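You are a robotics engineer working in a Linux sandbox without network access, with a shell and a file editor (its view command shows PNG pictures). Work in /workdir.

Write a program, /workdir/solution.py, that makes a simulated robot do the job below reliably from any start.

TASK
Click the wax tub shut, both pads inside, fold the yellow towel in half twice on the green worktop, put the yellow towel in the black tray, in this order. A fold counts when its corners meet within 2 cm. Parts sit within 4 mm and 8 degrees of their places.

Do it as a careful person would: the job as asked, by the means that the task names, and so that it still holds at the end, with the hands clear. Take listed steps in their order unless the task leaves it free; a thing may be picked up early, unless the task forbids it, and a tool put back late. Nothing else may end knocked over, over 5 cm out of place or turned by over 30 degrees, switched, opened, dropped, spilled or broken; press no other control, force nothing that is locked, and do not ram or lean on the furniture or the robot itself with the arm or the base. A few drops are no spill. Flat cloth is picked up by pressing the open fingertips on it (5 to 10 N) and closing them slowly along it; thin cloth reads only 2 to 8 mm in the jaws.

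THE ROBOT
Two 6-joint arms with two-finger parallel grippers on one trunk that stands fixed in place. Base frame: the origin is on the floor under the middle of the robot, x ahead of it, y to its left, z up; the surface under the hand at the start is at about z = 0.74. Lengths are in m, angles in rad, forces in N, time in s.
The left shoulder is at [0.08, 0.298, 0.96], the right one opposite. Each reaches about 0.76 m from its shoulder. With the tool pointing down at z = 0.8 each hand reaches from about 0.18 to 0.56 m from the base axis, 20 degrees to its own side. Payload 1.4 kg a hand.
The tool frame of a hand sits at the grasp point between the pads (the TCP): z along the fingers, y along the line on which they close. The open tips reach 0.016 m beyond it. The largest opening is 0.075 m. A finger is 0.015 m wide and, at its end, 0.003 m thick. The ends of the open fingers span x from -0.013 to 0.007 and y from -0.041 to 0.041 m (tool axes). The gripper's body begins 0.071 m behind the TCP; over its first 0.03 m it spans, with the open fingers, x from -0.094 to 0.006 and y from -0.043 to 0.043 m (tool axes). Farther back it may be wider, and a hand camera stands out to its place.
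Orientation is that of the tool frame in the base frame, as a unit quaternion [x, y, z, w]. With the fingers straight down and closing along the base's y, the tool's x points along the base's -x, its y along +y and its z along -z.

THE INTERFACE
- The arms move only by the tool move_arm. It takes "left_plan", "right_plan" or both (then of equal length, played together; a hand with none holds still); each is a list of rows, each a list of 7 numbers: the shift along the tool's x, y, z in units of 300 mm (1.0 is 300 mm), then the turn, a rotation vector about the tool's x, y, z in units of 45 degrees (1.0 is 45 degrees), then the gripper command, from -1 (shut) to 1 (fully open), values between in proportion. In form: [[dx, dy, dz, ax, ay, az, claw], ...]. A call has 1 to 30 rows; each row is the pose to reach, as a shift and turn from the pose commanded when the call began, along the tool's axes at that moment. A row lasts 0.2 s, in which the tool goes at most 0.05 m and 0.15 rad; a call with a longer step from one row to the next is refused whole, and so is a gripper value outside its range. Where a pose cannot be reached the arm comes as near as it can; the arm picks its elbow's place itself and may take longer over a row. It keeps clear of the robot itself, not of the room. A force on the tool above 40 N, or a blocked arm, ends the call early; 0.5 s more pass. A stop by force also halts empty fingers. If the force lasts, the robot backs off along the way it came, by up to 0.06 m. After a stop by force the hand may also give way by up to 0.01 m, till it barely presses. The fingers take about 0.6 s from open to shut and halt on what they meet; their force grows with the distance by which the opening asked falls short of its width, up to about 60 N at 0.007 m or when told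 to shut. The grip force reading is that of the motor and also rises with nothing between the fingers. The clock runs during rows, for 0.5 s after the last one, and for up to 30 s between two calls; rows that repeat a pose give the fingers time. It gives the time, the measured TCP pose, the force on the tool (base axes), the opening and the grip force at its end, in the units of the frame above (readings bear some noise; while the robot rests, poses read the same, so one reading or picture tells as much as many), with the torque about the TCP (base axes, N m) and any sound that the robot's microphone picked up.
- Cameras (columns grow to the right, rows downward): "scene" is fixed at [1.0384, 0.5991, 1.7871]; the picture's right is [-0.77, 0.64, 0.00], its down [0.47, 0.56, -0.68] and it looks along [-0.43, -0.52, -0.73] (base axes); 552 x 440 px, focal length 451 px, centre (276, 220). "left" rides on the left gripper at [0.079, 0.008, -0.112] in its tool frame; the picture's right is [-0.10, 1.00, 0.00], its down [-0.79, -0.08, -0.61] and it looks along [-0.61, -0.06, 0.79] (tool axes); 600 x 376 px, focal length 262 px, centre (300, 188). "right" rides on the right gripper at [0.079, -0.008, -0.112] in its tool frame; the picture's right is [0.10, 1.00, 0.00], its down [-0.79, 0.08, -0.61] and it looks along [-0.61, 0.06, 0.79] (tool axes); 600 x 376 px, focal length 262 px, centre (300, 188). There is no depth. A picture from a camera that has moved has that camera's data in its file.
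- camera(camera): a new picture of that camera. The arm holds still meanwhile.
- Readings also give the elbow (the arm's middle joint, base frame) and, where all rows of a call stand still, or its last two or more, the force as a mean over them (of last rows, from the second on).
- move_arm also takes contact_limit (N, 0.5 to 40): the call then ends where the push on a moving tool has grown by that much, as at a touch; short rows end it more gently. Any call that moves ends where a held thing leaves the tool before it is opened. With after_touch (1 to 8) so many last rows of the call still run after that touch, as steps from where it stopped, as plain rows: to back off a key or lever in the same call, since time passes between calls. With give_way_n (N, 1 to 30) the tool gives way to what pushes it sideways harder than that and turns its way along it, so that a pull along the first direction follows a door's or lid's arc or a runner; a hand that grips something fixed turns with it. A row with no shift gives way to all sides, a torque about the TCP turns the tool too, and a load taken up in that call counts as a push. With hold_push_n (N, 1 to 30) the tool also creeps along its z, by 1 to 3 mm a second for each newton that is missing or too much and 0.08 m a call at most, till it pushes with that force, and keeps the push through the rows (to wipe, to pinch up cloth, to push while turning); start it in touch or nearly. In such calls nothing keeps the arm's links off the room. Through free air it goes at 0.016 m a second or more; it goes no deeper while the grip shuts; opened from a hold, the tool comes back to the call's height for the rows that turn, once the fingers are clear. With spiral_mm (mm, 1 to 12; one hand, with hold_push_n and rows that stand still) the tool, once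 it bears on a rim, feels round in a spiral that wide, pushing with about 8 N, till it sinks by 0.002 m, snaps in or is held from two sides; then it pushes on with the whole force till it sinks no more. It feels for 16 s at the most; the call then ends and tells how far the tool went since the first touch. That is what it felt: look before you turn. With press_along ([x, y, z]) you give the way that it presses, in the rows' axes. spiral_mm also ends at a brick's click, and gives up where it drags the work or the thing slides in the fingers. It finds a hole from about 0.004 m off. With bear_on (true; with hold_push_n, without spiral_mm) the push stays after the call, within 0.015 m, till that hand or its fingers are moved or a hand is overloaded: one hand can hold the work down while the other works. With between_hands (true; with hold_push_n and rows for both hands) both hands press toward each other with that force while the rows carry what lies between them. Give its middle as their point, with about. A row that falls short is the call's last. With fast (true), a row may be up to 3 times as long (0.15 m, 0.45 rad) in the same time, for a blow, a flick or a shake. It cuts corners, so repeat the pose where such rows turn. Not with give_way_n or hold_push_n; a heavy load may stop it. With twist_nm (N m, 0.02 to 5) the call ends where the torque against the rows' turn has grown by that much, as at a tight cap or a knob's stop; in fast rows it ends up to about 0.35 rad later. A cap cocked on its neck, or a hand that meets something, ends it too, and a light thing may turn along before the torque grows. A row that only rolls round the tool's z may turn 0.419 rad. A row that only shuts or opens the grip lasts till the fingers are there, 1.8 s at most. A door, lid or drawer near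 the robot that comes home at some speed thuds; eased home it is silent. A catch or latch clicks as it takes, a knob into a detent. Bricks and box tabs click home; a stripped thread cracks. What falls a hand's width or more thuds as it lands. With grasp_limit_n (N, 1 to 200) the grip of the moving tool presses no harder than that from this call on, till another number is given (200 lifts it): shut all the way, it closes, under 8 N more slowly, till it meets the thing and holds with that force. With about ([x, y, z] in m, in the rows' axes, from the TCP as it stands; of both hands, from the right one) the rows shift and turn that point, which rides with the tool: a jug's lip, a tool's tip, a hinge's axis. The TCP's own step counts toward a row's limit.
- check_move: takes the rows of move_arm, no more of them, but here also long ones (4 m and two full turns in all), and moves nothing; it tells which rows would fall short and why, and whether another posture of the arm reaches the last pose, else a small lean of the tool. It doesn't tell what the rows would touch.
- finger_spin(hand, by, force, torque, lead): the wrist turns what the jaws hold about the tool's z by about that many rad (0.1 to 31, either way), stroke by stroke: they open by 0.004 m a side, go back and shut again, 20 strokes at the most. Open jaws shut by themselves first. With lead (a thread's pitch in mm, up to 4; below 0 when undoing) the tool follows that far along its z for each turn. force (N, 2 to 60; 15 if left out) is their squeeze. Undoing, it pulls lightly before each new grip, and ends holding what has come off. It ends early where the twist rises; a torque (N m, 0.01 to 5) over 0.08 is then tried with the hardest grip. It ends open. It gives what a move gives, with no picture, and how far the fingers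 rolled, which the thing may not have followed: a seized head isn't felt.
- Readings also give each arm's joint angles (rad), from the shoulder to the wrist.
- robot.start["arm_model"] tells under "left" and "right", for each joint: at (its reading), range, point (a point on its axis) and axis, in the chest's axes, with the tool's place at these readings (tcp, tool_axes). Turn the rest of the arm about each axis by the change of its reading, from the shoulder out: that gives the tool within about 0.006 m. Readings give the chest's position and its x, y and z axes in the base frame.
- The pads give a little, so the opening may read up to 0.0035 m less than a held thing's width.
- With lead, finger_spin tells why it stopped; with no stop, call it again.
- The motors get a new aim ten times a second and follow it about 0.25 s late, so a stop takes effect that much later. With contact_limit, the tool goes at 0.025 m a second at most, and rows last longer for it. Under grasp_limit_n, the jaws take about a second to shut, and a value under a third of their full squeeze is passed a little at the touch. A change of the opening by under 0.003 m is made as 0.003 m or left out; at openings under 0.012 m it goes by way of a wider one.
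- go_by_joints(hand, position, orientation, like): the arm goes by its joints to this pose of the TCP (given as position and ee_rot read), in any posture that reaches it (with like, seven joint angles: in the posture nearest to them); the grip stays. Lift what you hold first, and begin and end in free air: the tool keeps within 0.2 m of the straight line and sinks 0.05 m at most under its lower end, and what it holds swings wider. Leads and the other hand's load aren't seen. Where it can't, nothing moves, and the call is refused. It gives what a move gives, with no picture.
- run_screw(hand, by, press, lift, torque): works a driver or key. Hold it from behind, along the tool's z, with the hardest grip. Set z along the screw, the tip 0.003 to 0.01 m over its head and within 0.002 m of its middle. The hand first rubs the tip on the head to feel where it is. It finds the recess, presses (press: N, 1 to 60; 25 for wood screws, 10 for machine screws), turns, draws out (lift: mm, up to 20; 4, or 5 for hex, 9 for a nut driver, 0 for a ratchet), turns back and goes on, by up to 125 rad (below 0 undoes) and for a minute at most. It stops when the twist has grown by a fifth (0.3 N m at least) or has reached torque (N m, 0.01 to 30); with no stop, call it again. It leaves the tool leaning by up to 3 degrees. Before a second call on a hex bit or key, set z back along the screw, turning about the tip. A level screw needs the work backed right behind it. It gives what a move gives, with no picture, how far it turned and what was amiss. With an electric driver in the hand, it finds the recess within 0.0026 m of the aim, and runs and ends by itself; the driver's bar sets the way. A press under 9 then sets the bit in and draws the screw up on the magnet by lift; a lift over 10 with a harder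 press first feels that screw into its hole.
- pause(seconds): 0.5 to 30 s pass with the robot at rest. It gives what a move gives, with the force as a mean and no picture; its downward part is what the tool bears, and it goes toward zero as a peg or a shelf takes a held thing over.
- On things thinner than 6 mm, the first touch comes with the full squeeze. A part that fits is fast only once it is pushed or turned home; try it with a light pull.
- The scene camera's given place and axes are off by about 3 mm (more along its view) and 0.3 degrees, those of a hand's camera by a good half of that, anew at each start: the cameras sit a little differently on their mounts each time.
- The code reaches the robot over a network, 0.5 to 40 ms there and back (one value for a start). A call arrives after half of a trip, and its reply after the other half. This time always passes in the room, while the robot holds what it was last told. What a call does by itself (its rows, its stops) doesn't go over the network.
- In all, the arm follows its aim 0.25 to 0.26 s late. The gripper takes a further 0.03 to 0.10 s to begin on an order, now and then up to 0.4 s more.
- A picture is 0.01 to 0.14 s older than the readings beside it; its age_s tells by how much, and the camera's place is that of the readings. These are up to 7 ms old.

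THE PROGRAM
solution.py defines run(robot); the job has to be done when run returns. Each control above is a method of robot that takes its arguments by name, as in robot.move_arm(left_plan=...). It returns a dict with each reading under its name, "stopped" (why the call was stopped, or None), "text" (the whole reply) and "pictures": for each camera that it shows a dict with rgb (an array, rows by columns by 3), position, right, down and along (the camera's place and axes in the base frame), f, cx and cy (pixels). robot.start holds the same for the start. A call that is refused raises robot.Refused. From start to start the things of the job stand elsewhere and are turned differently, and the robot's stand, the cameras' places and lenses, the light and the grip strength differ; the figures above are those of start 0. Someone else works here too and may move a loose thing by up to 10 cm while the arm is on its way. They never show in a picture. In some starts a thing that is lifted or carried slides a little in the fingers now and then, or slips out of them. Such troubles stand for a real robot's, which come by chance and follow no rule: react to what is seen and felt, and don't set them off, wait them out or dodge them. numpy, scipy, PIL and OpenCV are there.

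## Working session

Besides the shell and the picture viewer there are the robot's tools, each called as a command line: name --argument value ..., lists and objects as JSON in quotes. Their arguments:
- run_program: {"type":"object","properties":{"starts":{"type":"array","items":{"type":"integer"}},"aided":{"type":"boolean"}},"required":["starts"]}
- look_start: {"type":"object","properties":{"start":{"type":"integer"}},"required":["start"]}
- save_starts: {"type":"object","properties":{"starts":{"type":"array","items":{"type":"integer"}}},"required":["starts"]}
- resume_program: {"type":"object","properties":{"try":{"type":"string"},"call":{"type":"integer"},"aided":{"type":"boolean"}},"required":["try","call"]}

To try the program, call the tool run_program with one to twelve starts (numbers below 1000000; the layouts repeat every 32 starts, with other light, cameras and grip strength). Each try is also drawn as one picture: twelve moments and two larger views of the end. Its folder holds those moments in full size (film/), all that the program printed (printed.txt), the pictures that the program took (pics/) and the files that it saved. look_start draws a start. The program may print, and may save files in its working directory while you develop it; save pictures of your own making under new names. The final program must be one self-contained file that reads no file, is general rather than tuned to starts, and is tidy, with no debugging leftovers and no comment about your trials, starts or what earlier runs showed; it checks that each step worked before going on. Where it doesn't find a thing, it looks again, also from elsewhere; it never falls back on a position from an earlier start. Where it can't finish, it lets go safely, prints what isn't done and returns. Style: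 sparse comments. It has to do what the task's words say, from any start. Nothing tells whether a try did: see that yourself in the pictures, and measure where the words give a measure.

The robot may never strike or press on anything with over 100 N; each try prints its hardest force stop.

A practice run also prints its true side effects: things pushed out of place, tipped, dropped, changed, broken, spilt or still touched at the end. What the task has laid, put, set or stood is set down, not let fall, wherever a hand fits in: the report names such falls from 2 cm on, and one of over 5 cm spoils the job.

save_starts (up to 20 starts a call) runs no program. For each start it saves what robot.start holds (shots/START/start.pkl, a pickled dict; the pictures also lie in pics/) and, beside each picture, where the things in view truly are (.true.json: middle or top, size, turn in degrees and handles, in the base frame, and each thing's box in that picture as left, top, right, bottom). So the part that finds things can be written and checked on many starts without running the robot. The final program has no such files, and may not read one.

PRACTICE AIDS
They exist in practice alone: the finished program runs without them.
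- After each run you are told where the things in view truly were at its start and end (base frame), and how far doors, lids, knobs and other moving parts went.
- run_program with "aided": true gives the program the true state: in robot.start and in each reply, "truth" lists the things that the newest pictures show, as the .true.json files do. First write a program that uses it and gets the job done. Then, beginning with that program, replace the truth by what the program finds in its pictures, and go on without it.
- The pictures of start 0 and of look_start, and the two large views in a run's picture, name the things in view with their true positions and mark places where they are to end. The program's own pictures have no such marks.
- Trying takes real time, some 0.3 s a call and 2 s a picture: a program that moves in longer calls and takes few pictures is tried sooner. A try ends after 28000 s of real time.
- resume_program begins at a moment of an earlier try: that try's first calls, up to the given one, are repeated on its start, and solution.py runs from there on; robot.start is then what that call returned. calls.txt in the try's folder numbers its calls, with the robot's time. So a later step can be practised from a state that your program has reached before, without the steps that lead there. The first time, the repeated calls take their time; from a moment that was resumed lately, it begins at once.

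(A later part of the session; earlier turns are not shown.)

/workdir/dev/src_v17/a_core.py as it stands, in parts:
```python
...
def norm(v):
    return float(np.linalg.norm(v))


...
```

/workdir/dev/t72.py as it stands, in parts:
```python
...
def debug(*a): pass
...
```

View /tmp/z.png

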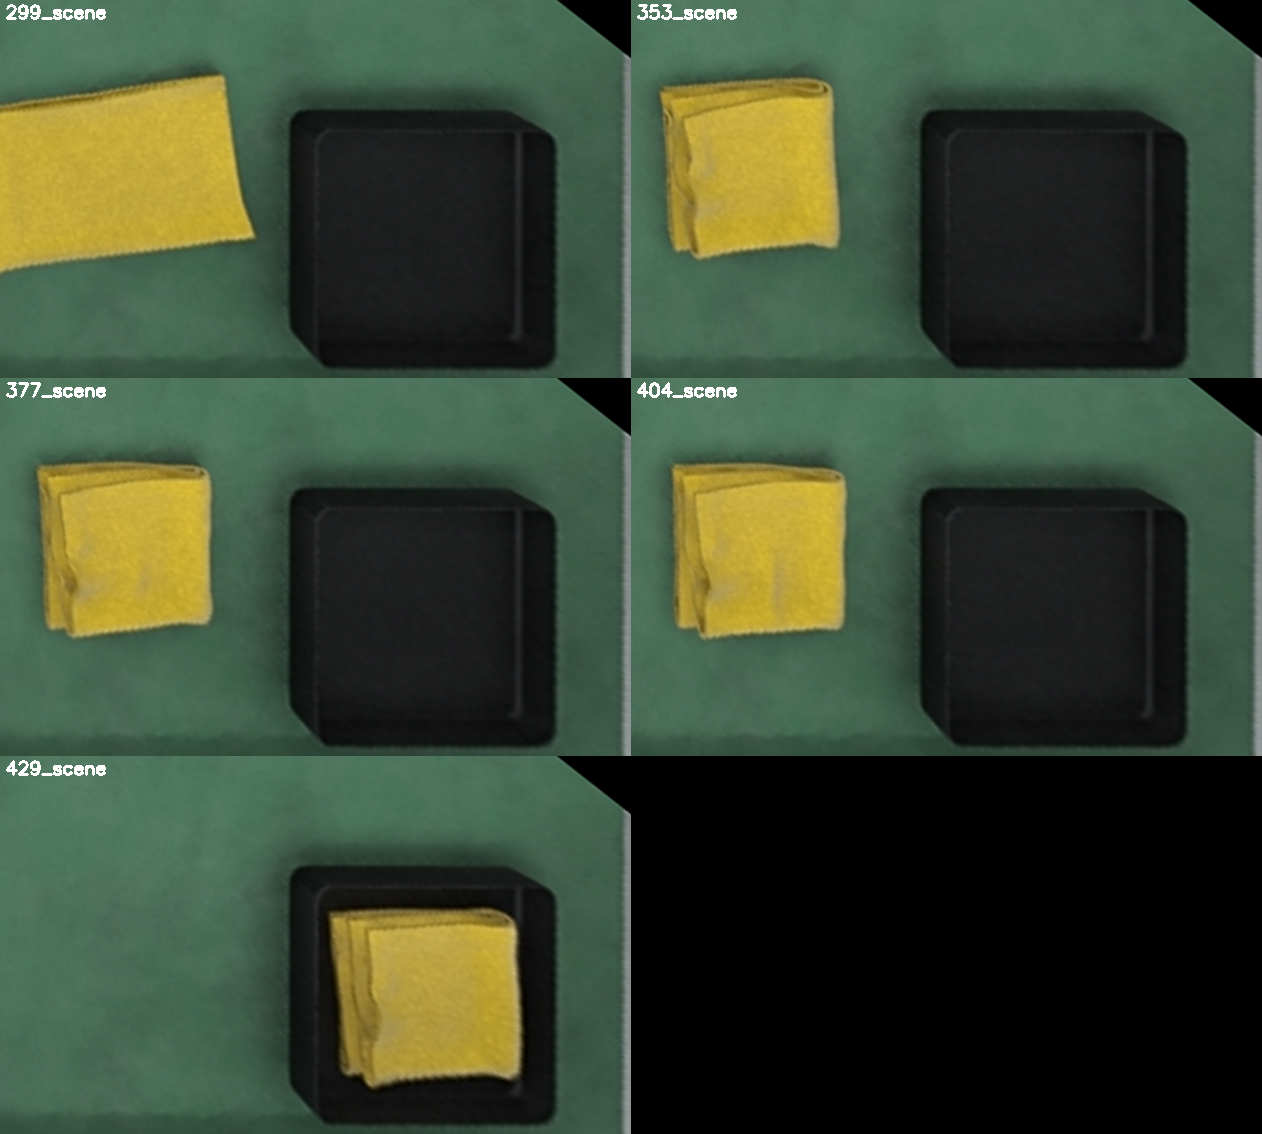

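```bash
cd /workdir && cat > dev/t90.py <<'E'
import sys,glob,re,numpy as np, itertools
np.set_printoptions(precision=1,suppress=True,linewidth=250)
D=[]
for d in sorted(sum([glob.glob('/workdir/runs/%s_*'%a) for a in sys.argv[1].split(',')],[])):
    try: T=open(d+'/debug.txt').read()
    except: continue
    G=lambda tag,T=T:[np.array(eval(x),float) for x in re.findall(r'TOWEL %s (\[\[.*\]\])'%tag,T)]
    if not (G('FOLD1') and G('FOLD2') and G('STOWED')): continue
    F1,F2,S=G('FOLD1')[-1],G('FOLD2')[-1],G('STOWED')[-1]
    T2=T[T.rindex('TOWEL FOLD1'):T.rindex('TOWEL FOLD2')]
    L=G('laid',T2)
    l=F1[3,:2]-F1[2,:2]; l/=np.linalg.norm(l); M=np.array([[l[1],-l[0],0],[*l,0],[0,0,1]])
    ov=[int(x) for x in re.findall(r'overhang right \[(-?\d+)',T2)]
    D.append(dict(name=d[14:],f1=np.array([M@(F1[0]-F1[3]),M@(F1[1]-F1[2])]),L=(L[-1][:3]-L[-1][3])@M.T,F2=(F2[:3]-F2[3])@M.T,S=S[:3]-S[3],n=len(re.findall('PROBE',T)),lays=len(L),ov=ov))
def sp(S,k=2):
    C=np.r_[S,[[0,0,0]]]
    return max((np.linalg.norm((C[i]-C[j])[:k]),'ABCD'[i]+'ABCD'[j]) for i,j in itertools.combinations(range(4),2))
if __name__=='__main__':
    print(len(D))
    for d in D:
        if sp(d['S'])[0]>18: print(d['name'],'%.1f %s'%sp(d['S']),'grips',d['n'],'lays',d['lays'],d['ov'],'f1',d['f1'][:,:2].ravel(),'laid',d['L'][1:,:2].ravel(),'F2',d['F2'][:,:2].ravel(),'S',d['S'][:,:2].ravel())
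    S=np.array([d['S'] for d in D]); F=np.array([d['F2'] for d in D]); L=np.array([d['L'] for d in D]); n=np.array([d['n'] for d in D])
    def rate(S): 
        s=np.array([sp(x)[0] for x in S]); s3=np.array([sp(x,3)[0] for x in S]); return 'mean %.1f  >18 %d >20 %d  3D>20 %d'%(s.mean(),(s>18).sum(),(s>20).sum(),(s3>20).sum())
    print('all',rate(S)); print('one grip',(n==1).sum(),rate(S[n==1]))
    for ax in (0,1):
        S2=S.copy(); m=F[:,1:,ax].mean(1); S2[:,1:,ax]-=(m-m.mean())[:,None]; print('no err',ax,rate(S2))
    for dx in (-4,-2,0,2):
        for dy in (-2,0,2):
            S2=S.copy(); S2[:,1:,0]+=dx; S2[:,1:,1]+=dy; print(dx,dy,rate(S2))
    for k,nm in ((1,'B'),(2,'C')):
        for ax in (0,1): print(nm,'xy'[ax],'laid sd %.1f F2 sd %.1f  release %.1f +- %.1f  stow %.1f +- %.1f'%(L[:,k,ax].std(),F[:,k,ax].std(),(F-L)[:,k,ax].mean(),(F-L)[:,k,ax].std(),(S-F)[n==1,k,ax].mean(),(S-F)[n==1,k,ax].std()))
    ov=np.array([d['ov'][-1] if d['ov'] else np.nan for d in D]); y=F[:,1:,1].mean(1); ok=~np.isnan(ov)
    print('ov',np.nanmean(ov),np.nanstd(ov),np.polyfit(ov[ok],y[ok],1),np.corrcoef(ov[ok],y[ok])[0,1],y.std(), 'lays',np.bincount([d['lays'] for d in D]),'grips',np.bincount(n))
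E
python3 dev/t90.py 154,155,156,157,158,159,161,177,184,186
```

```text
105
154_start571 24.1 CD grips 2 lays 1 [15] f1 [-7.2 -3.1 -3.1 17.6] laid [-17.8  -7.2 -22.7 -76.7] F2 [ -5.9  -2.4 -10.3  -3.2  -7.1  -6.2] S [ -2.  -2.  -6.  -8.   2. -24.]
155_start412 18.4 CD grips 1 lays 1 [11] f1 [-0.7  1.2  1.1  9. ] laid [ -4.9 -38.9 -12.5 -62.8] F2 [ 2.4  1.5  1.1  9.  -0.7 -2.9] S [ -1. -11.   1.  -2.   4. -18.]
155_start571 19.8 BC grips 1 lays 1 [10] f1 [-24.2   2.7  -9.1  11.9] laid [-17.3  -9.6 -17.5 -68.8] F2 [-20.6   0.7 -16.2   1.5  -5.4  -7.8] S [ -9.  -3. -11.   4.   4.  -9.]
156_start429 18.4 BC grips 1 lays 1 [13] f1 [-4.  -1.1 -2.3 10.9] laid [-15.5 -15.5 -21.9 -68.7] F2 [-3.  -1.1 -9.2  5.7 -5.8 -5.2] S [-1.  0. -5.  9.  4. -7.]
157_start429 18.0 BC grips 1 lays 1 [14] f1 [-5.  -2.1 -0.2 10. ] laid [-16.   -1.3 -22.4 -83.5] F2 [-5.  -2.1 -9.1  5.8 -2.9 -4.1] S [ -4.  -6.  -3.   1.   7. -14.]
157_start571 23.4 CD grips 1 lays 1 [11] f1 [-6.6 -1.2 -4.9 15. ] laid [-12.9 -11.8 -17.3 -64.8] F2 [ -6.3  -0.2 -11.6  -3.8  -6.8  -5.3] S [ -5. -10. -11. -14.  -8. -22.]
158_start584 32.3 BD grips 1 lays 1 [37] f1 [-4.2 -1.6 -1.2  9.1] laid [-28.2 -56.7 -34.9 -76.2] F2 [-2.1 -0.8 -4.9 23.5 -6.6 15.7] S [-1.  1. -9. 31. -3. 19.]
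159_start598 22.5 AC grips 1 lays 1 [1] f1 [-2.1 -0.6 -0.  17.3] laid [-10.8  -9.3  -6.4 -19.2] F2 [ -2.    0.3  -7.6  -8.8  -3.3 -18.7] S [ -2.   1.  -2.  -5.   6. -20.]
159_start600 20.1 BD grips 1 lays 1 [27] f1 [-1.8  1.3  0.2  9.1] laid [ -7.8 -34.3 -12.6 -54.8] F2 [ 1.1  0.9 -1.5 18.4 -1.7  9.3] S [ 1.  2. -2. 20.  2.  8.]
161_start600 18.4 AB grips 1 lays 1 [11] f1 [ 1.  -0.1  1.2  8.9] laid [ -8.2 -39.3 -15.2 -61.5] F2 [ 2.  -0.3 -2.5 11.4 -3.8  1.5] S [ 3. -3. -4. 14.  1. -1.]
177_start662 19.3 BC grips 1 lays 1 [16] f1 [ 0.5 -3.1 -3.8 14.8] laid [ -5.5  -9.3  -9.1 -65.4] F2 [ 2.7 -2.4 -3.3  4.6  1.4 -4.3] S [  3.  -4.   1.   1.   8. -17.]
184_start1201 19.1 AC grips 1 lays 2 [28, 10] f1 [ 1.9 -1.1  5.8 10.6] laid [ -3.  -26.8 -18.6 -73.8] F2 [  1.9  -1.1   0.5  -7.1  -5.9 -11.6] S [ -1.   2.  -3.  -4.   1. -17.]
184_start721 19.6 BD grips 1 lays 1 [18] f1 [-4.   0.4 -3.3  7.4] laid [-11.  -31.1  -9.  -52.4] F2 [-3.   0.3 -6.7 13.7 -3.1 -0.7] S [-2.  3. -5. 19.  4.  4.]
186_start695 19.3 BC grips 1 lays 2 [26, 14] f1 [-0.4 -2.   1.5  7.9] laid [ -9.9 -41.9 -13.5 -66.6] F2 [ 0.6 -2.2 -4.   5.8 -2.8 -9.6] S [ 1.  0. -2.  9.  5. -9.]
186_start696 19.7 BC grips 1 lays 2 [30, 7] f1 [-1.1 -0.9  2.5 10.8] laid [ -4.5 -40.8 -12.1 -67. ] F2 [ -1.1  -0.9   1.4   2.8  -0.6 -12. ] S [ -1.   1.   2.   5.  10. -13.]
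186_start699 20.6 BC grips 1 lays 1 [11] f1 [ -1.5  -1.7 -10.4  11.2] laid [ -7.   -6.4  -9.5 -60.7] F2 [-1.5 -1.7 -3.8  5.2  5.4 -6.7] S [ -2.   0.  -3.   8.   7. -10.]
186_start703 21.0 AB grips 1 lays 1 [25] f1 [-1.4 -2.8 -2.5 10.5] laid [-13.8 -31.3 -13.4 -55.6] F2 [-1.4 -2.8 -6.7 16.2 -3.5  3.6] S [ 1. -5.  1. 16.  9.  3.]
all mean 15.1  >18 17 >20 7  3D>20 41
one grip 101 mean 15.1  >18 16 >20 6  3D>20 38
no err 0 mean 15.0  >18 17 >20 8  3D>20 40
no err 1 mean 14.4  >18 11 >20 2  3D>20 37
-4 -2 mean 15.0  >18 18 >20 6  3D>20 51
-4 0 mean 15.1  >18 16 >20 9  3D>20 38
-4 2 mean 15.4  >18 16 >20 8  3D>20 34
-2 -2 mean 15.0  >18 17 >20 7  3D>20 49
-2 0 mean 15.0  >18 17 >20 8  3D>20 39
-2 2 mean 15.3  >18 17 >20 8  3D>20 34
0 -2 mean 15.1  >18 18 >20 8  3D>20 51
0 0 mean 15.1  >18 17 >20 7  3D>20 41
0 2 mean 15.3  >18 16 >20 9  3D>20 38
2 -2 mean 15.4  >18 19 >20 9  3D>20 62
2 0 mean 15.3  >18 18 >20 6  3D>20 49
2 2 mean 15.5  >18 16 >20 8  3D>20 43
B x laid sd 5.2 F2 sd 4.8  release 5.7 +- 3.6  stow 1.0 +- 2.7
B y laid sd 16.6 F2 sd 4.8  release 18.7 +- 18.7  stow 2.7 +- 3.9
C x laid sd 5.8 F2 sd 3.4  release 15.6 +- 4.9  stow 6.7 +- 2.8
C y laid sd 8.5 F2 sd 5.2  release 64.0 +- 9.8  stow -1.9 +- 4.6
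ov 15.133333333333333 6.017540498475573 [ 0.3 -4.3] 0.37851408897039696 4.759215768813452 lays [  0 101   4] grips [  0 101   1   2   1]
```

```bash
cd /workdir && cat src/f_stroke.py; echo ------; cat src/f_stow.py; echo -----; cat dev/dbg.py; echo ----; cat src/a_core.py
```

```text
def run(robot):
    import glob
    best = None
    for d in glob.glob('/workdir/runs/*/'):
        if any(d.rstrip('/').endswith(k) for k in eval(open('/workdir/dev/cases.txt').read())):
            last = float(open(d + 'calls.txt').read().split('\n')[-2].split()[1])
            if abs(last - robot.start['clock']) < 0.3: best = d
    rig, state = restore(robot, best + 'state_stow.pkl')
    rig.robot = robot
    debug('RESTORED', best)
    P.update(variant(key=best.rstrip('/').split('/')[-1]))
    rig.take(robot.pause(seconds=0.5))
    for a in rig.arms: a.sent, a.adrift, a.opening = a.motor, True, a.width; a.q = a.motor
    arm = rig.right
    tray = find_tray(rig.look())
    C = tw(rig, 'before')
    ahead, left = way(tray[1]), way(tray[1] + np.pi / 2)
    R = facing(tray[1])
    for (dx, dy, z, length, opening) in P['strokes']:
        p = at(C[2] - ahead * dx - left * dy, 0.744 + z)
        Rr = arm.leaning(p + UP * 0.04, R, arm.bearing(p))
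        rig.move({arm: [(at(p, 0.86), Rr)]}, opening=opening)
        rig.move({arm: [(at(p, 0.78), Rr)]})
        rig.move({arm: [(p, Rr)]}, step=0.005)
        show(rig, 'down', [arm])
        rig.move({arm: [(p + left * length, Rr)]}, step=0.003)
        show(rig, 'stroked', [arm])
        rig.move({arm: [(at(arm.p, 0.84), Rr)]}, step=0.012)
        rig.look(arm)
        N = tw(rig, 'after')
        debug('STROKE', (dx, dy, z, length), 'moved', mm(N - C).astype(int).tolist(), 'rel', mm(N - N[3])[:3].astype(int).tolist())
        C = N
------


def run(robot):
    rig, path = restore_any(robot)
    P.update(variant(key=0))
    towel = Towel(rig)
    towel.size = pickle.load(open(path, 'rb'))['state']['size']
    debug([l for l in open(path.replace('state_stow.pkl', 'debug.txt')) if 'TOWEL FOLD2' in l][-1].strip())
    debug('MARK stow')
    towel.do(towel.stow)
-----


import pickle, time
np.set_printoptions(precision=4, suppress=True, linewidth=200)
LOG = []
RIG = []
def mm(v): return np.round(np.asarray(v) * 1000, 1)
def debug(*a):
    with open('debug.txt', 'a') as f: print('%6.1f' % (RIG[0].reply['clock'] if RIG else 0), *a, file=f)
_take, _look, _play = Rig.take, Rig.look, Rig.play
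def take(self, reply):
    RIG[:] = [self]
    _take(self, reply)
    self.truth = reply.get('truth')
    LOG.append(('move', {k: v for k, v in reply.items() if k != 'pictures'}))
    if reply['stopped']: debug('STOP', reply['stopped'])
    extra = [l for l in reply['text'].split('\n') if not l.startswith(('left_', 'right_', 'clock', 'chest', 'left joints', 'right joints', 'stopped', 'stops so far'))]
    if extra: debug('TEXT', extra)
def play(self, plans, **o):
    q0 = {a.name: a.motor for a in plans}
    r = _play(self, plans, **o)
    LOG.append(('play', {a.name: dict(q0=q0[a.name], cmd=np.array([x[0] for x in p]), q=a.motor, force=a.force) for a, p in plans.items()}, r))
    return r
def look(self, arm=None):
    name = arm.name if arm else 'scene'
    if arm and not self.rested:
        self.take(self.robot.pause(seconds=0.7)); self.rested = True
    r = self.robot.camera(camera=name)
    if 'heard' in r.get('text', ''): debug('CAMTEXT', r['text'])
    self.truth = r.get('truth')
    v = View(r['pictures'][name], arm, self.scene_fix)
    LOG.append(('pic', name, r['pictures'][name], dict(p=v.p, R=v.R, hand=arm and (arm.p, arm.R, arm.width), fix=[(a.offsets, a.shift) for a in self.arms], scene_fix=self.scene_fix), r.get('truth'), self.reply['clock']))
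    return v
Rig.take, Rig.look, Rig.play = take, look, play
def truth(rig, name):
    return [t for t in getattr(rig, 'truth', None) or [] if t['name'] == name]
def true_foot(rig, kind, near):
    T = truth(rig, {'pad': 'wax pad', 'tub': 'wax tub', 'lid': 'tub lid'}[kind])
    if not T: return ''
    t = min(T, key=lambda t: norm(np.array(t['centre']) - near))
    return 'TRUE %s tilt %s' % (mm([*t['centre'][:2], t['foot_top_z'][0]]), t['tilt'])
def show(rig, tag='', arms=None):
    s = tag
    for a in arms or rig.arms[:1]:
        s += ' | %s tip %s F %s w %.1f g %.0f' % (a.name[0], mm(a.p), a.force.round(1), a.width * 1000, rig.reply[a.name + '_grip_force'])
    debug(s)
def tw(rig, tag=''):
    t = truth(rig, 'yellow towel')
    if t:
        C = np.array(t[0]['own_corners']); debug('   TOWEL', tag, (C * 1000).round().astype(int).tolist(), t[0]['top_z'], t[0]['lies_open']); return C
def save():
    pickle.dump(LOG, open('log.pkl', 'wb'))

LAYOUTS = [[0.304, 0.104, 0.693, -0.206], [0.344, 0.162, 0.754, -0.119], [0.322, 0.102, 0.712, -0.206], [0.281, -0.003, 0.699, -0.273], [0.281, 0.003, 0.673, -0.303], [0.25, 0.155, 0.652, -0.137], [0.381, 0.1, 0.781, -0.196], [0.272, 0.014, 0.674, -0.278], [0.32, 0.005, 0.708, -0.306], [0.3, 0.155, 0.704, -0.135], [0.315, 0.097, 0.684, -0.236], [0.306, 0.124, 0.7, -0.179], [0.289, 0.209, 0.671, -0.109], [0.38, 0.248, 0.725, -0.111], [0.256, 0.057, 0.663, -0.228], [0.287, -0.008, 0.699, -0.286], [0.258, 0.206, 0.635, -0.119], [0.351, 0.201, 0.728, -0.124], [0.271, 0.052, 0.661, -0.257], [0.394, 0.059, 0.796, -0.234], [0.264, 0.123, 0.653, -0.187], [0.256, 0.098, 0.659, -0.193], [0.233, 0.148, 0.631, -0.151], [0.313, 0.134, 0.731, -0.135], [0.25, 0.113, 0.647, -0.186], [0.319, 0.12, 0.715, -0.181], [0.254, 0.202, 0.652, -0.095], [0.297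, -0.015, 0.724, -0.269], [0.223, 0.053, 0.649, -0.204], [0.27, 0.229, 0.666, -0.072], [0.264, 0.147, 0.664, -0.148], [0.361, 0.144, 0.757, -0.157]]
def which(robot):
    C = towel_corners(View(robot.start['pictures']['scene']))
    return int(np.argmin(np.linalg.norm(np.array(LAYOUTS) - np.r_[C[0, :2], C[2, :2]], axis=1)))
class Counted:
    def __init__(self, robot, n=0): self.r, self.n, self.start, self.Refused = robot, n, robot.start, robot.Refused
    def __getattr__(self, name):
        def call(**k):
            self.n += name != 'check_move'
            return getattr(self.r, name)(**k)
        return call
def mark(rig, name, **state):
    robot, rig.robot = rig.robot, None
    pickle.dump(dict(n=robot.n, rig={k: v for k, v in rig.__dict__.items() if k not in ('left', 'right', 'arms')}, arms=[a.__dict__ for a in rig.arms], state=state), open('state_%s.pkl' % name, 'wb'))
    rig.robot = robot
    debug('MARK', name, robot.n)
def restore(robot, path):
    S = pickle.load(open(path, 'rb'))
    rig = Rig.__new__(Rig); rig.__dict__.update(S['rig'])
    rig.arms = rig.left, rig.right = Arm.__new__(Arm), Arm.__new__(Arm)
    for a, d in zip(rig.arms, S['arms']): a.__dict__.update(d)
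    rig.robot = Counted(robot, S['n']); RIG[:] = [rig]
    return rig, S['state']
def shots(rig, tag, arms=None, scene=True):
    show(rig, tag, arms or rig.arms)
    for a in arms or rig.arms: rig.look(a)
    if scene: rig.look()
    return tw(rig, tag)
P = {}
def variant(robot=None, key=None):
    D = eval(open('/workdir/dev/variants.txt').read())
    v = dict(D.get('all', {}), **D.get(which(robot) if key is None else key, {}))
    debug('VARIANT', v)
    return v
def restore_any(robot):
    import glob
    for path in sorted(glob.glob('/workdir/runs/*/state_*.pkl'))[::-1]:
        r = pickle.load(open(path, 'rb'))['rig']['reply']
        if abs(r['clock'] - robot.start['clock']) < 0.35 and norm(np.array(r['right_position']) - robot.start['right_position']) < 0.002:
            rig, state = restore(robot, path)
            debug('RESTORED', path)
            return rig, path
    raise RuntimeError('no state')
def gap_note(tub, mouth):
    rig, arm = tub.rig, tub.arm
    kind = tub.carried[0]
    if kind != 'lid': return kind
    rig.truth = rig.robot.camera(camera='left').get('truth')
    T, L = truth(rig, 'wax tub'), truth(rig, 'tub lid')
    if not (T and L): return 'lid unseen'
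    fx = unit(at(-arm.R[:, 0], 0)); M = np.array([fx, np.cross(UP, fx), UP])
    true = np.array(L[0]['centre']) - T[0]['centre'] - UP * (0.032 + 0.0075)
    arc = arm.fk(arm.q)[2][:3, 1]
    return 'lid est %s true %s tilt %s/%s arc %s hand tilt %.2f F %s' % (mm(M @ (arm.p + arm.R @ tub.carried[1] - mouth + UP * 0.001)), mm(M @ true), L[0]['tilt'], T[0]['tilt'], (M @ arc / -arc[2]).round(2)[:2], tub.tilt, (M @ arm.force).round())
----
"""Put two wax pads in their tub, click its lid shut, fold the towel twice and lay it in the tray."""
from contextlib import suppress
from itertools import islice, product

import cv2
import numpy as np
from scipy.optimize import least_squares
from scipy.spatial.transform import Rotation

TABLE = 0.74
CLOTH = TABLE + 0.004
UP = np.array([0.0, 0.0, 1.0])
OPEN = 0.075
TIP = np.array([0.002, 0.0, 0.016])
JOINTS = [0, 1, 3, 4, 5, 6]
# Per joint: the lag that friction causes, the play in the gears (rad) and the stiffness (N m / rad).
LAG = np.array([0.006, 0.022, 0.015, 0.011, 0.007, 0.009])
PLAY = np.array([0.0033, 0.0017, 0.0004, 0.0008, 0.0016, 0.0019])
STIFF = np.array([80.0, 80.0, 80.0, 40.0, 10.0, 10.0])
CARRY = TABLE + 0.105
RIM, LID_SEAT = 0.064, 0.052
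TRAY, TRAY_RIM = 0.26, 0.04
GRIP_HEIGHT = {"pad": 0.007, "lid": 0.0045}
SQUEEZE = {"pad": 25, "lid": 45, "tub": 20}
# Where a part is aimed at its first entry into the tub, its second and so on: ahead and to the left, as the hand looks.
AIMS = [(0.0012, 0.0), (0.0012, 0.0), (-0.0003, 0.0), (0.0027, 0.0), (0.0012, 0.0015), (0.0012, -0.0015)]
# By layers of cloth: what the jaws have to read at the first grip, the second and so on.
LEAST_WIDTHS = {1: (0.0018, 0.0018, 0.0014), 2: (0.005, 0.005, 0.004), 4: (0.0114, 0.0112, 0.011, 0.0104, 0.0096, 0.0077)}
# Grips on the folded towel: how far before the middle of its fold, how much is taken in, and the hand's tilt.
STACK_GRIPS = [(0.028, 0.068, 0.22), (0.028, 0.068, 0.26), (0.016, 0.068, 0.22), (0.04, 0.064, 0.24)]
# Round things as cylinders: radius, bottom, top.
SHAPES = {
    "pad": [(0.0225, 0.001, 0.016)],
    "lid": [(0.030, 0.0, 0.015)],
    "tub": [(0.027, 0.0, 0.064), (0.029, 0.049, 0.051)],
    "mouth": [(0.0247, RIM, RIM)],
}
KINDS = ("pad", "lid", "tub")


class Trouble(Exception):
    """The job can't be finished."""


    """A step failed and is worth another try."""


def rot(v):
    return Rotation.from_rotvec(v).as_matrix()


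def rotvec(R):
    return Rotation.from_matrix(R).as_rotvec()


def norm(v):
    return float(np.linalg.norm(v))


def unit(v):
    return np.asarray(v, float) / max(norm(v), 1e-9)


def at(p, z):
    return np.array([p[0], p[1], z], float)


def heading(v):
    return float(np.arctan2(v[1], v[0]))


def way(angle):
    return np.array([np.cos(angle), np.sin(angle), 0.0])


def facing(yaw, tilt=0.0, toward=None):
    """Fingers down, the camera looking along yaw; the fingers lean by tilt toward a heading."""
    lean = np.cross(way(yaw if toward is None else toward), UP)
    return rot(lean * tilt) @ rot(UP * yaw) @ np.diag([-1.0, 1.0, -1.0])


class Arm:
    """Kinematics of one arm; offsets and shift take the motors' readings to the hand's true pose."""

    def __init__(self, name, start):
        model = start["arm_model"][name]
        chest = np.array(start["chest position"])
        self.name = name
        self.side = 1 if name == "left" else -1
        self.zero = np.array(model["at"])[JOINTS]
        self.low, self.high = np.array(model["range"])[JOINTS].T
        self.low[2] = 0.38
        self.points = np.array(model["point"])[JOINTS] + chest
        self.axes = np.array([unit(model["axis"][j]) for j in JOINTS])
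        self.tcp = np.array(model["tcp"]) + chest
        self.frame = Rotation.from_matrix(np.array(model["tool_axes"]).T).as_matrix()
        self.base = at(self.points[0], 0)
        self.offsets, self.shift = np.zeros(6), np.zeros(3)
        self.opening = OPEN
        self.q = self.zero
        self.update(start)
        self.sent, self.adrift = self.motor, False

    def update(self, reply):
        q = np.array(reply[self.name + "_joint angles"])[JOINTS]
        p, _, J = self.chain(q)
        self.motor = q + np.linalg.pinv(J[:3]) @ (reply[self.name + "_position"] - p)
        self.q = np.clip(self.q, self.motor - PLAY, self.motor + PLAY)
        self.width, self.squeeze = reply[self.name + "_grip_width"], reply[self.name + "_grip_force"]
        self.force = np.array(reply.get(self.name + "_mean force", reply[self.name + "_contact_force"]))

    @property
    def p(self):
        return self.fk(self.q)[0]

    @property
    def R(self):
        return self.fk(self.q)[1]

    def chain(self, q):
        """The TCP's pose as the robot reckons it, and its Jacobian."""
        R, t = np.eye(3), np.zeros(3)
        points, axes = np.zeros((6, 3)), np.zeros((6, 3))
        for i, turn in enumerate(rot(self.axes * (q - self.zero)[:, None])):
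            points[i], axes[i] = R @ self.points[i] + t, R @ self.axes[i]
            t = t + R @ (self.points[i] - turn @ self.points[i])
            R = R @ turn
        p = R @ self.tcp + t
        return p, R @ self.frame, np.vstack([np.cross(axes, p - points).T, axes.T])

    def fk(self, q):
        """The true pose of the point between the fingertips, and its Jacobian."""
        p, R, J = self.chain(q + self.offsets)
        J[:3] += np.cross(J[3:].T, R @ TIP).T
        return p + R @ TIP + self.shift, R, J

    def ik(self, p, R, q):
        weight = np.array([1, 1, 1, 0.3, 0.3, 0.3])
        for _ in range(40):
            now_p, now_R, J = self.fk(q)
            error = np.r_[p - now_p, rotvec(R @ now_R.T)] * weight
            if norm(error) < 2e-5:
                break
            J = J * weight[:, None]
            step = J.T @ np.linalg.solve(J @ J.T + 2e-5 * np.eye(6), error)
            stuck = np.where(step > 0, q >= self.high, q <= self.low)
            if stuck.any():
                step = np.linalg.lstsq(J * ~stuck, error, rcond=1e-3)[0]
            q = np.clip(q + step * min(1, 0.3 / max(np.abs(step).max(), 1e-9)), self.low, self.high)
        return q, norm(error)

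    def bend(self, p, R, margin=0.08):
        """The elbow's angle at a pose; 0 if the pose is out of reach."""
        q, error = self.ik(p, R, np.array([-self.bearing(p), 0.7, 1.4, 0.8, 1.57, 0.0]))
        return q[2] * (error < 3e-4 and np.all(q > self.low + margin) and np.all(q < self.high - margin))

    def leaning(self, p, R, toward):
        """Leans an orientation toward a heading till the arm gets to p without stretching."""
        for tilt in np.radians(np.arange(0, 37, 4)):
            leant = rot(np.cross(way(toward), UP) * tilt) @ R
            if self.bend(p, leant) > 0.8:
                break
        return leant

    def lag(self, q):
        """How far each joint trails its command; the shoulder's friction grows with its load."""
        lag = LAG + PLAY
        lag[1] += 0.045 * (norm(self.chain(q)[0][:2] - self.base[:2]) - 0.4)
        return lag

    def bearing(self, p):
        return heading(np.asarray(p)[:2] - self.base[:2])


class Rig:
    """Moves the soft arms; commands lead each joint by its friction lag."""

    def __init__(self, robot):
        self.robot = robot
        self.left, self.right = Arm("left", robot.start), Arm("right", robot.start)
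        self.arms = (self.left, self.right)
        self.scene_fix = np.zeros(6)
        self.reply = robot.start
        self.snapped, self.rested = False, True

    def take(self, reply):
        self.reply, self.rested = reply, False
        self.snapped |= "snap" in str(reply.get("heard"))
        for arm in self.arms:
            arm.update(reply)

    def play(self, plans, **options):
        """plans: for each arm, rows of (joint angles, opening). Returns why it stopped early, if it did."""
        rows = {arm: [(arm.sent, arm.opening)] for arm in plans}
        for i in range(len(next(iter(plans.values())))):
            now = {arm: np.clip(plan[i][0], arm.low + 0.01, arm.high - 0.01) for arm, plan in plans.items()}
            ends = [(arm.chain(rows[arm][-1][0]), arm.chain(q)) for arm, q in now.items()]
            parts = 1 + int(max(max(norm(a[0] - b[0]) / 0.045, norm(rotvec(a[1].T @ b[1])) / 0.14) for a, b in ends))
            for arm, q in now.items():
                rows[arm] += [(part, plans[arm][i][1]) for part in np.linspace(rows[arm][-1][0], q, parts + 1)[1:]]
        for first in range(1, len(next(iter(rows.values()))), 30):
            call = {}
            for arm in rows:
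                p0, R0, _ = arm.chain(arm.sent)
                call[arm.name + "_plan"] = []
                for q, opening in rows[arm][first:first + 30]:
                    p, R, _ = arm.chain(q)
                    row = np.r_[R0.T @ (p - p0) / 0.3, rotvec(R0.T @ R) / (np.pi / 4), np.clip(2 * opening / OPEN - 1, -1, 1)]
                    call[arm.name + "_plan"].append(row.tolist())
            self.take(self.robot.move_arm(**call, **options))
            stop = self.reply["stopped"] or ("out of reach" if "out of reach" in self.reply["text"] else None)
            for arm in rows:
                arm.sent, arm.opening = rows[arm][first:first + 30][-1]
            if stop:
                for arm in rows:
                    arm.sent, arm.opening, arm.adrift = arm.motor, rows[arm][first][1], True
                return stop
        return None

    def anchor(self, arm):
        """Rows count from the last command, which is unknown once a call has ended early; this sets it anew."""
        p, R, _ = arm.chain(arm.sent)
        with suppress(self.robot.Refused):
            self.take(self.robot.go_by_joints(hand=arm.name, position=p.tolist(), like=np.insert(arm.sent, 2, 0).tolist(),
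                                              orientation=Rotation.from_matrix(R).as_quat().tolist()))
            arm.adrift = False
            debug('anchored', mm(arm.chain(arm.motor)[0] - p))

    def move(self, paths, step=0.03, hold=1, opening=None, **options):
        """paths: for each arm, the same number of (fingertip position, orientation) waypoints."""
        for arm in paths:
            if arm.adrift and arm.p[2] > TABLE + 0.085:
                self.anchor(arm)
        poses = {arm: [] for arm in paths}
        last = {arm: (arm.p, arm.R) for arm in paths}
        for i in range(len(next(iter(paths.values())))):
            turns = {arm: rotvec(last[arm][1].T @ paths[arm][i][1]) for arm in paths}
            parts = 1 + int(max(max(norm(paths[a][i][0] - last[a][0]) / step, norm(turns[a]) / min(0.13, 6 * step))
                                for a in paths))
            for arm in paths:
                p0, R0 = last[arm]
                for t in np.arange(1, parts + 1) / parts:
                    poses[arm].append((p0 + (paths[arm][i][0] - p0) * t, R0 @ rot(turns[arm] * t)))
                last[arm] = paths[arm][i]
        plans = {}
        for arm in paths:
            q, reached, lead, plan = arm.q, arm.q, np.zeros(6), []
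            for p, R in poses[arm]:
                q, error = arm.ik(p, R, q)
                if error > 0.02:
                    raise Again("a place is out of reach")
                moved = np.abs(q - reached) > 0.003
                lead = np.where(moved, np.sign(q - reached), lead)
                reached = np.where(moved, q, reached)
                plan.append((q + lead * arm.lag(q), arm.opening if opening is None else opening))
            plans[arm] = plan + plan[-1:] * hold
        return self.play(plans, **options)

    def creep(self, aims):
        """Eases the joints' commands over to these angles."""
        rows = 2 + int(max(np.max(np.abs(aim - arm.motor) - arm.lag(arm.q)) for arm, aim in aims.items()).clip(0) / 0.01)
        plans = {}
        for arm, aim in aims.items():
            taut = arm.motor + np.clip(aim - arm.motor, -0.7 * arm.lag(arm.q), 0.7 * arm.lag(arm.q))
            plans[arm] = [(q, arm.opening) for q in np.linspace(taut, aim, rows)]
        return self.play(plans)

    def settle(self, goals, across=0.001, height=0.002, tries=6):
        """Creeps up on fingertip positions: the shoulder sets the height, the wrist the rest; the elbow is too jerky."""
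        last = {arm: np.zeros(6) for arm in goals}
        for _ in range(tries):
            aims = {}
            for arm, goal in goals.items():
                p, _, J = arm.fk(arm.q)
                error, step = goal - p, np.zeros(6)
                if abs(error[2]) > height:
                    step[[1, 3, 4]] = np.linalg.lstsq(J[:3, [1, 3, 4]], error, rcond=0.02)[0]
                elif norm(error[:2]) > across:
                    step[3:5] = np.linalg.lstsq(J[:2, 3:5], error[:2], rcond=0.02)[0]
                step = np.clip(step, -0.08, 0.08) * (np.abs(step) > 0.002)
                if step.any():
                    fresh = arm.q + step + np.sign(step) * arm.lag(arm.q) * np.where(step * last[arm] < 0, 0.75, 0.9)
                    further = arm.sent + np.sign(step) * np.clip(np.abs(step), 0.0035, 0.012)
                    aims[arm] = np.where(step == 0, arm.motor, np.where(step * last[arm] > 0, further, fresh))
                last[arm] = step
            if not aims or self.creep(aims):
                break

    def allows(self, arm, poses):
        """Whether the arm gets to these poses, one after another, clear of the robot itself."""
        if not all(arm.bend(p, R) for p, R in poses):
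            return False
        if min((p - 0.13 * R[:, 2])[0] for p, R in poses) > 0.33:
            return True
        p0, R0, _ = arm.chain(arm.sent)
        q, rows = arm.q, []
        for p, R in poses:
            q = arm.ik(p - [0.01, 0, 0.012], R, q)[0]
            p, R, _ = arm.chain(q)
            rows.append(np.r_[R0.T @ (p - p0) / 0.3, rotvec(R0.T @ R) / (np.pi / 4), 1].tolist())
        return "fall short" not in self.robot.check_move(**{arm.name + "_plan": rows})["text"]

    def bearing_on(self, arm, force):
        """Joint commands that make the fingertips push with this force where they stand."""
        give = arm.fk(arm.q)[2][:3].T @ force / STIFF
        return arm.motor + give + np.clip(give, -LAG, LAG)

    def grip(self, arms, opening, rows=3, **options):
        return self.play({arm: [(arm.motor, w) for w in np.linspace(arm.opening, opening, rows + 1)[1:]] + [(arm.motor, opening)]
                          for arm in arms}, **options)

    def park(self, arms, opening=None):
        """Takes the hands up and aside, out of the scene camera's way."""
        paths = {}
        for arm in arms:
            above = at(arm.p, max(arm.p[2], TABLE + 0.12))
            aside = np.array([0.29, arm.side * 0.38, 0.93])
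            if norm(arm.p - aside) > 0.03:
                paths[arm] = [(above, arm.leaning(above, arm.R, arm.bearing(above))), (aside, facing(0))]
        if paths:
            self.move(paths, step=0.04, opening=opening)

    def slide(self, arm, p, R, shift, opening):
        """Presses the fingertips on a thing and slides it along the worktop."""
        self.move({arm: [(p + shift / 2 + UP * 0.07, R), (p + UP * 0.03, R)]}, opening=opening)
        self.move({arm: [(p - UP * 0.012, R), (p + shift - UP * 0.012, R)]}, step=0.006)
        show(self, 'slid', [arm])
        self.move({arm: [(arm.p + UP * 0.07, R)]})

    def look(self, arm=None):
        if arm and not self.rested:
            # A hand comes to rest later than its readings do.
            self.take(self.robot.pause(seconds=0.7))
            self.rested = True
        name = arm.name if arm else "scene"
        return View(self.robot.camera(camera=name)["pictures"][name], arm, self.scene_fix)

    def seek(self, finder, name):
        """What finder makes of the scene camera's view or, failing that, of the hands' views from above."""
        for arm, y in ((None, 0), (None, 0), (self.right, -0.35), (self.right, -0.1), (self.left, 0.1)):
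            self.park(self.arms)
            if arm:
                self.move({arm: [(np.array([0.28, y, 0.98]), facing(0))]}, step=0.04)
            found = finder(self.look(arm))
            if found is not None:
                return found
        raise Trouble(f"the {name} can't be found")
```

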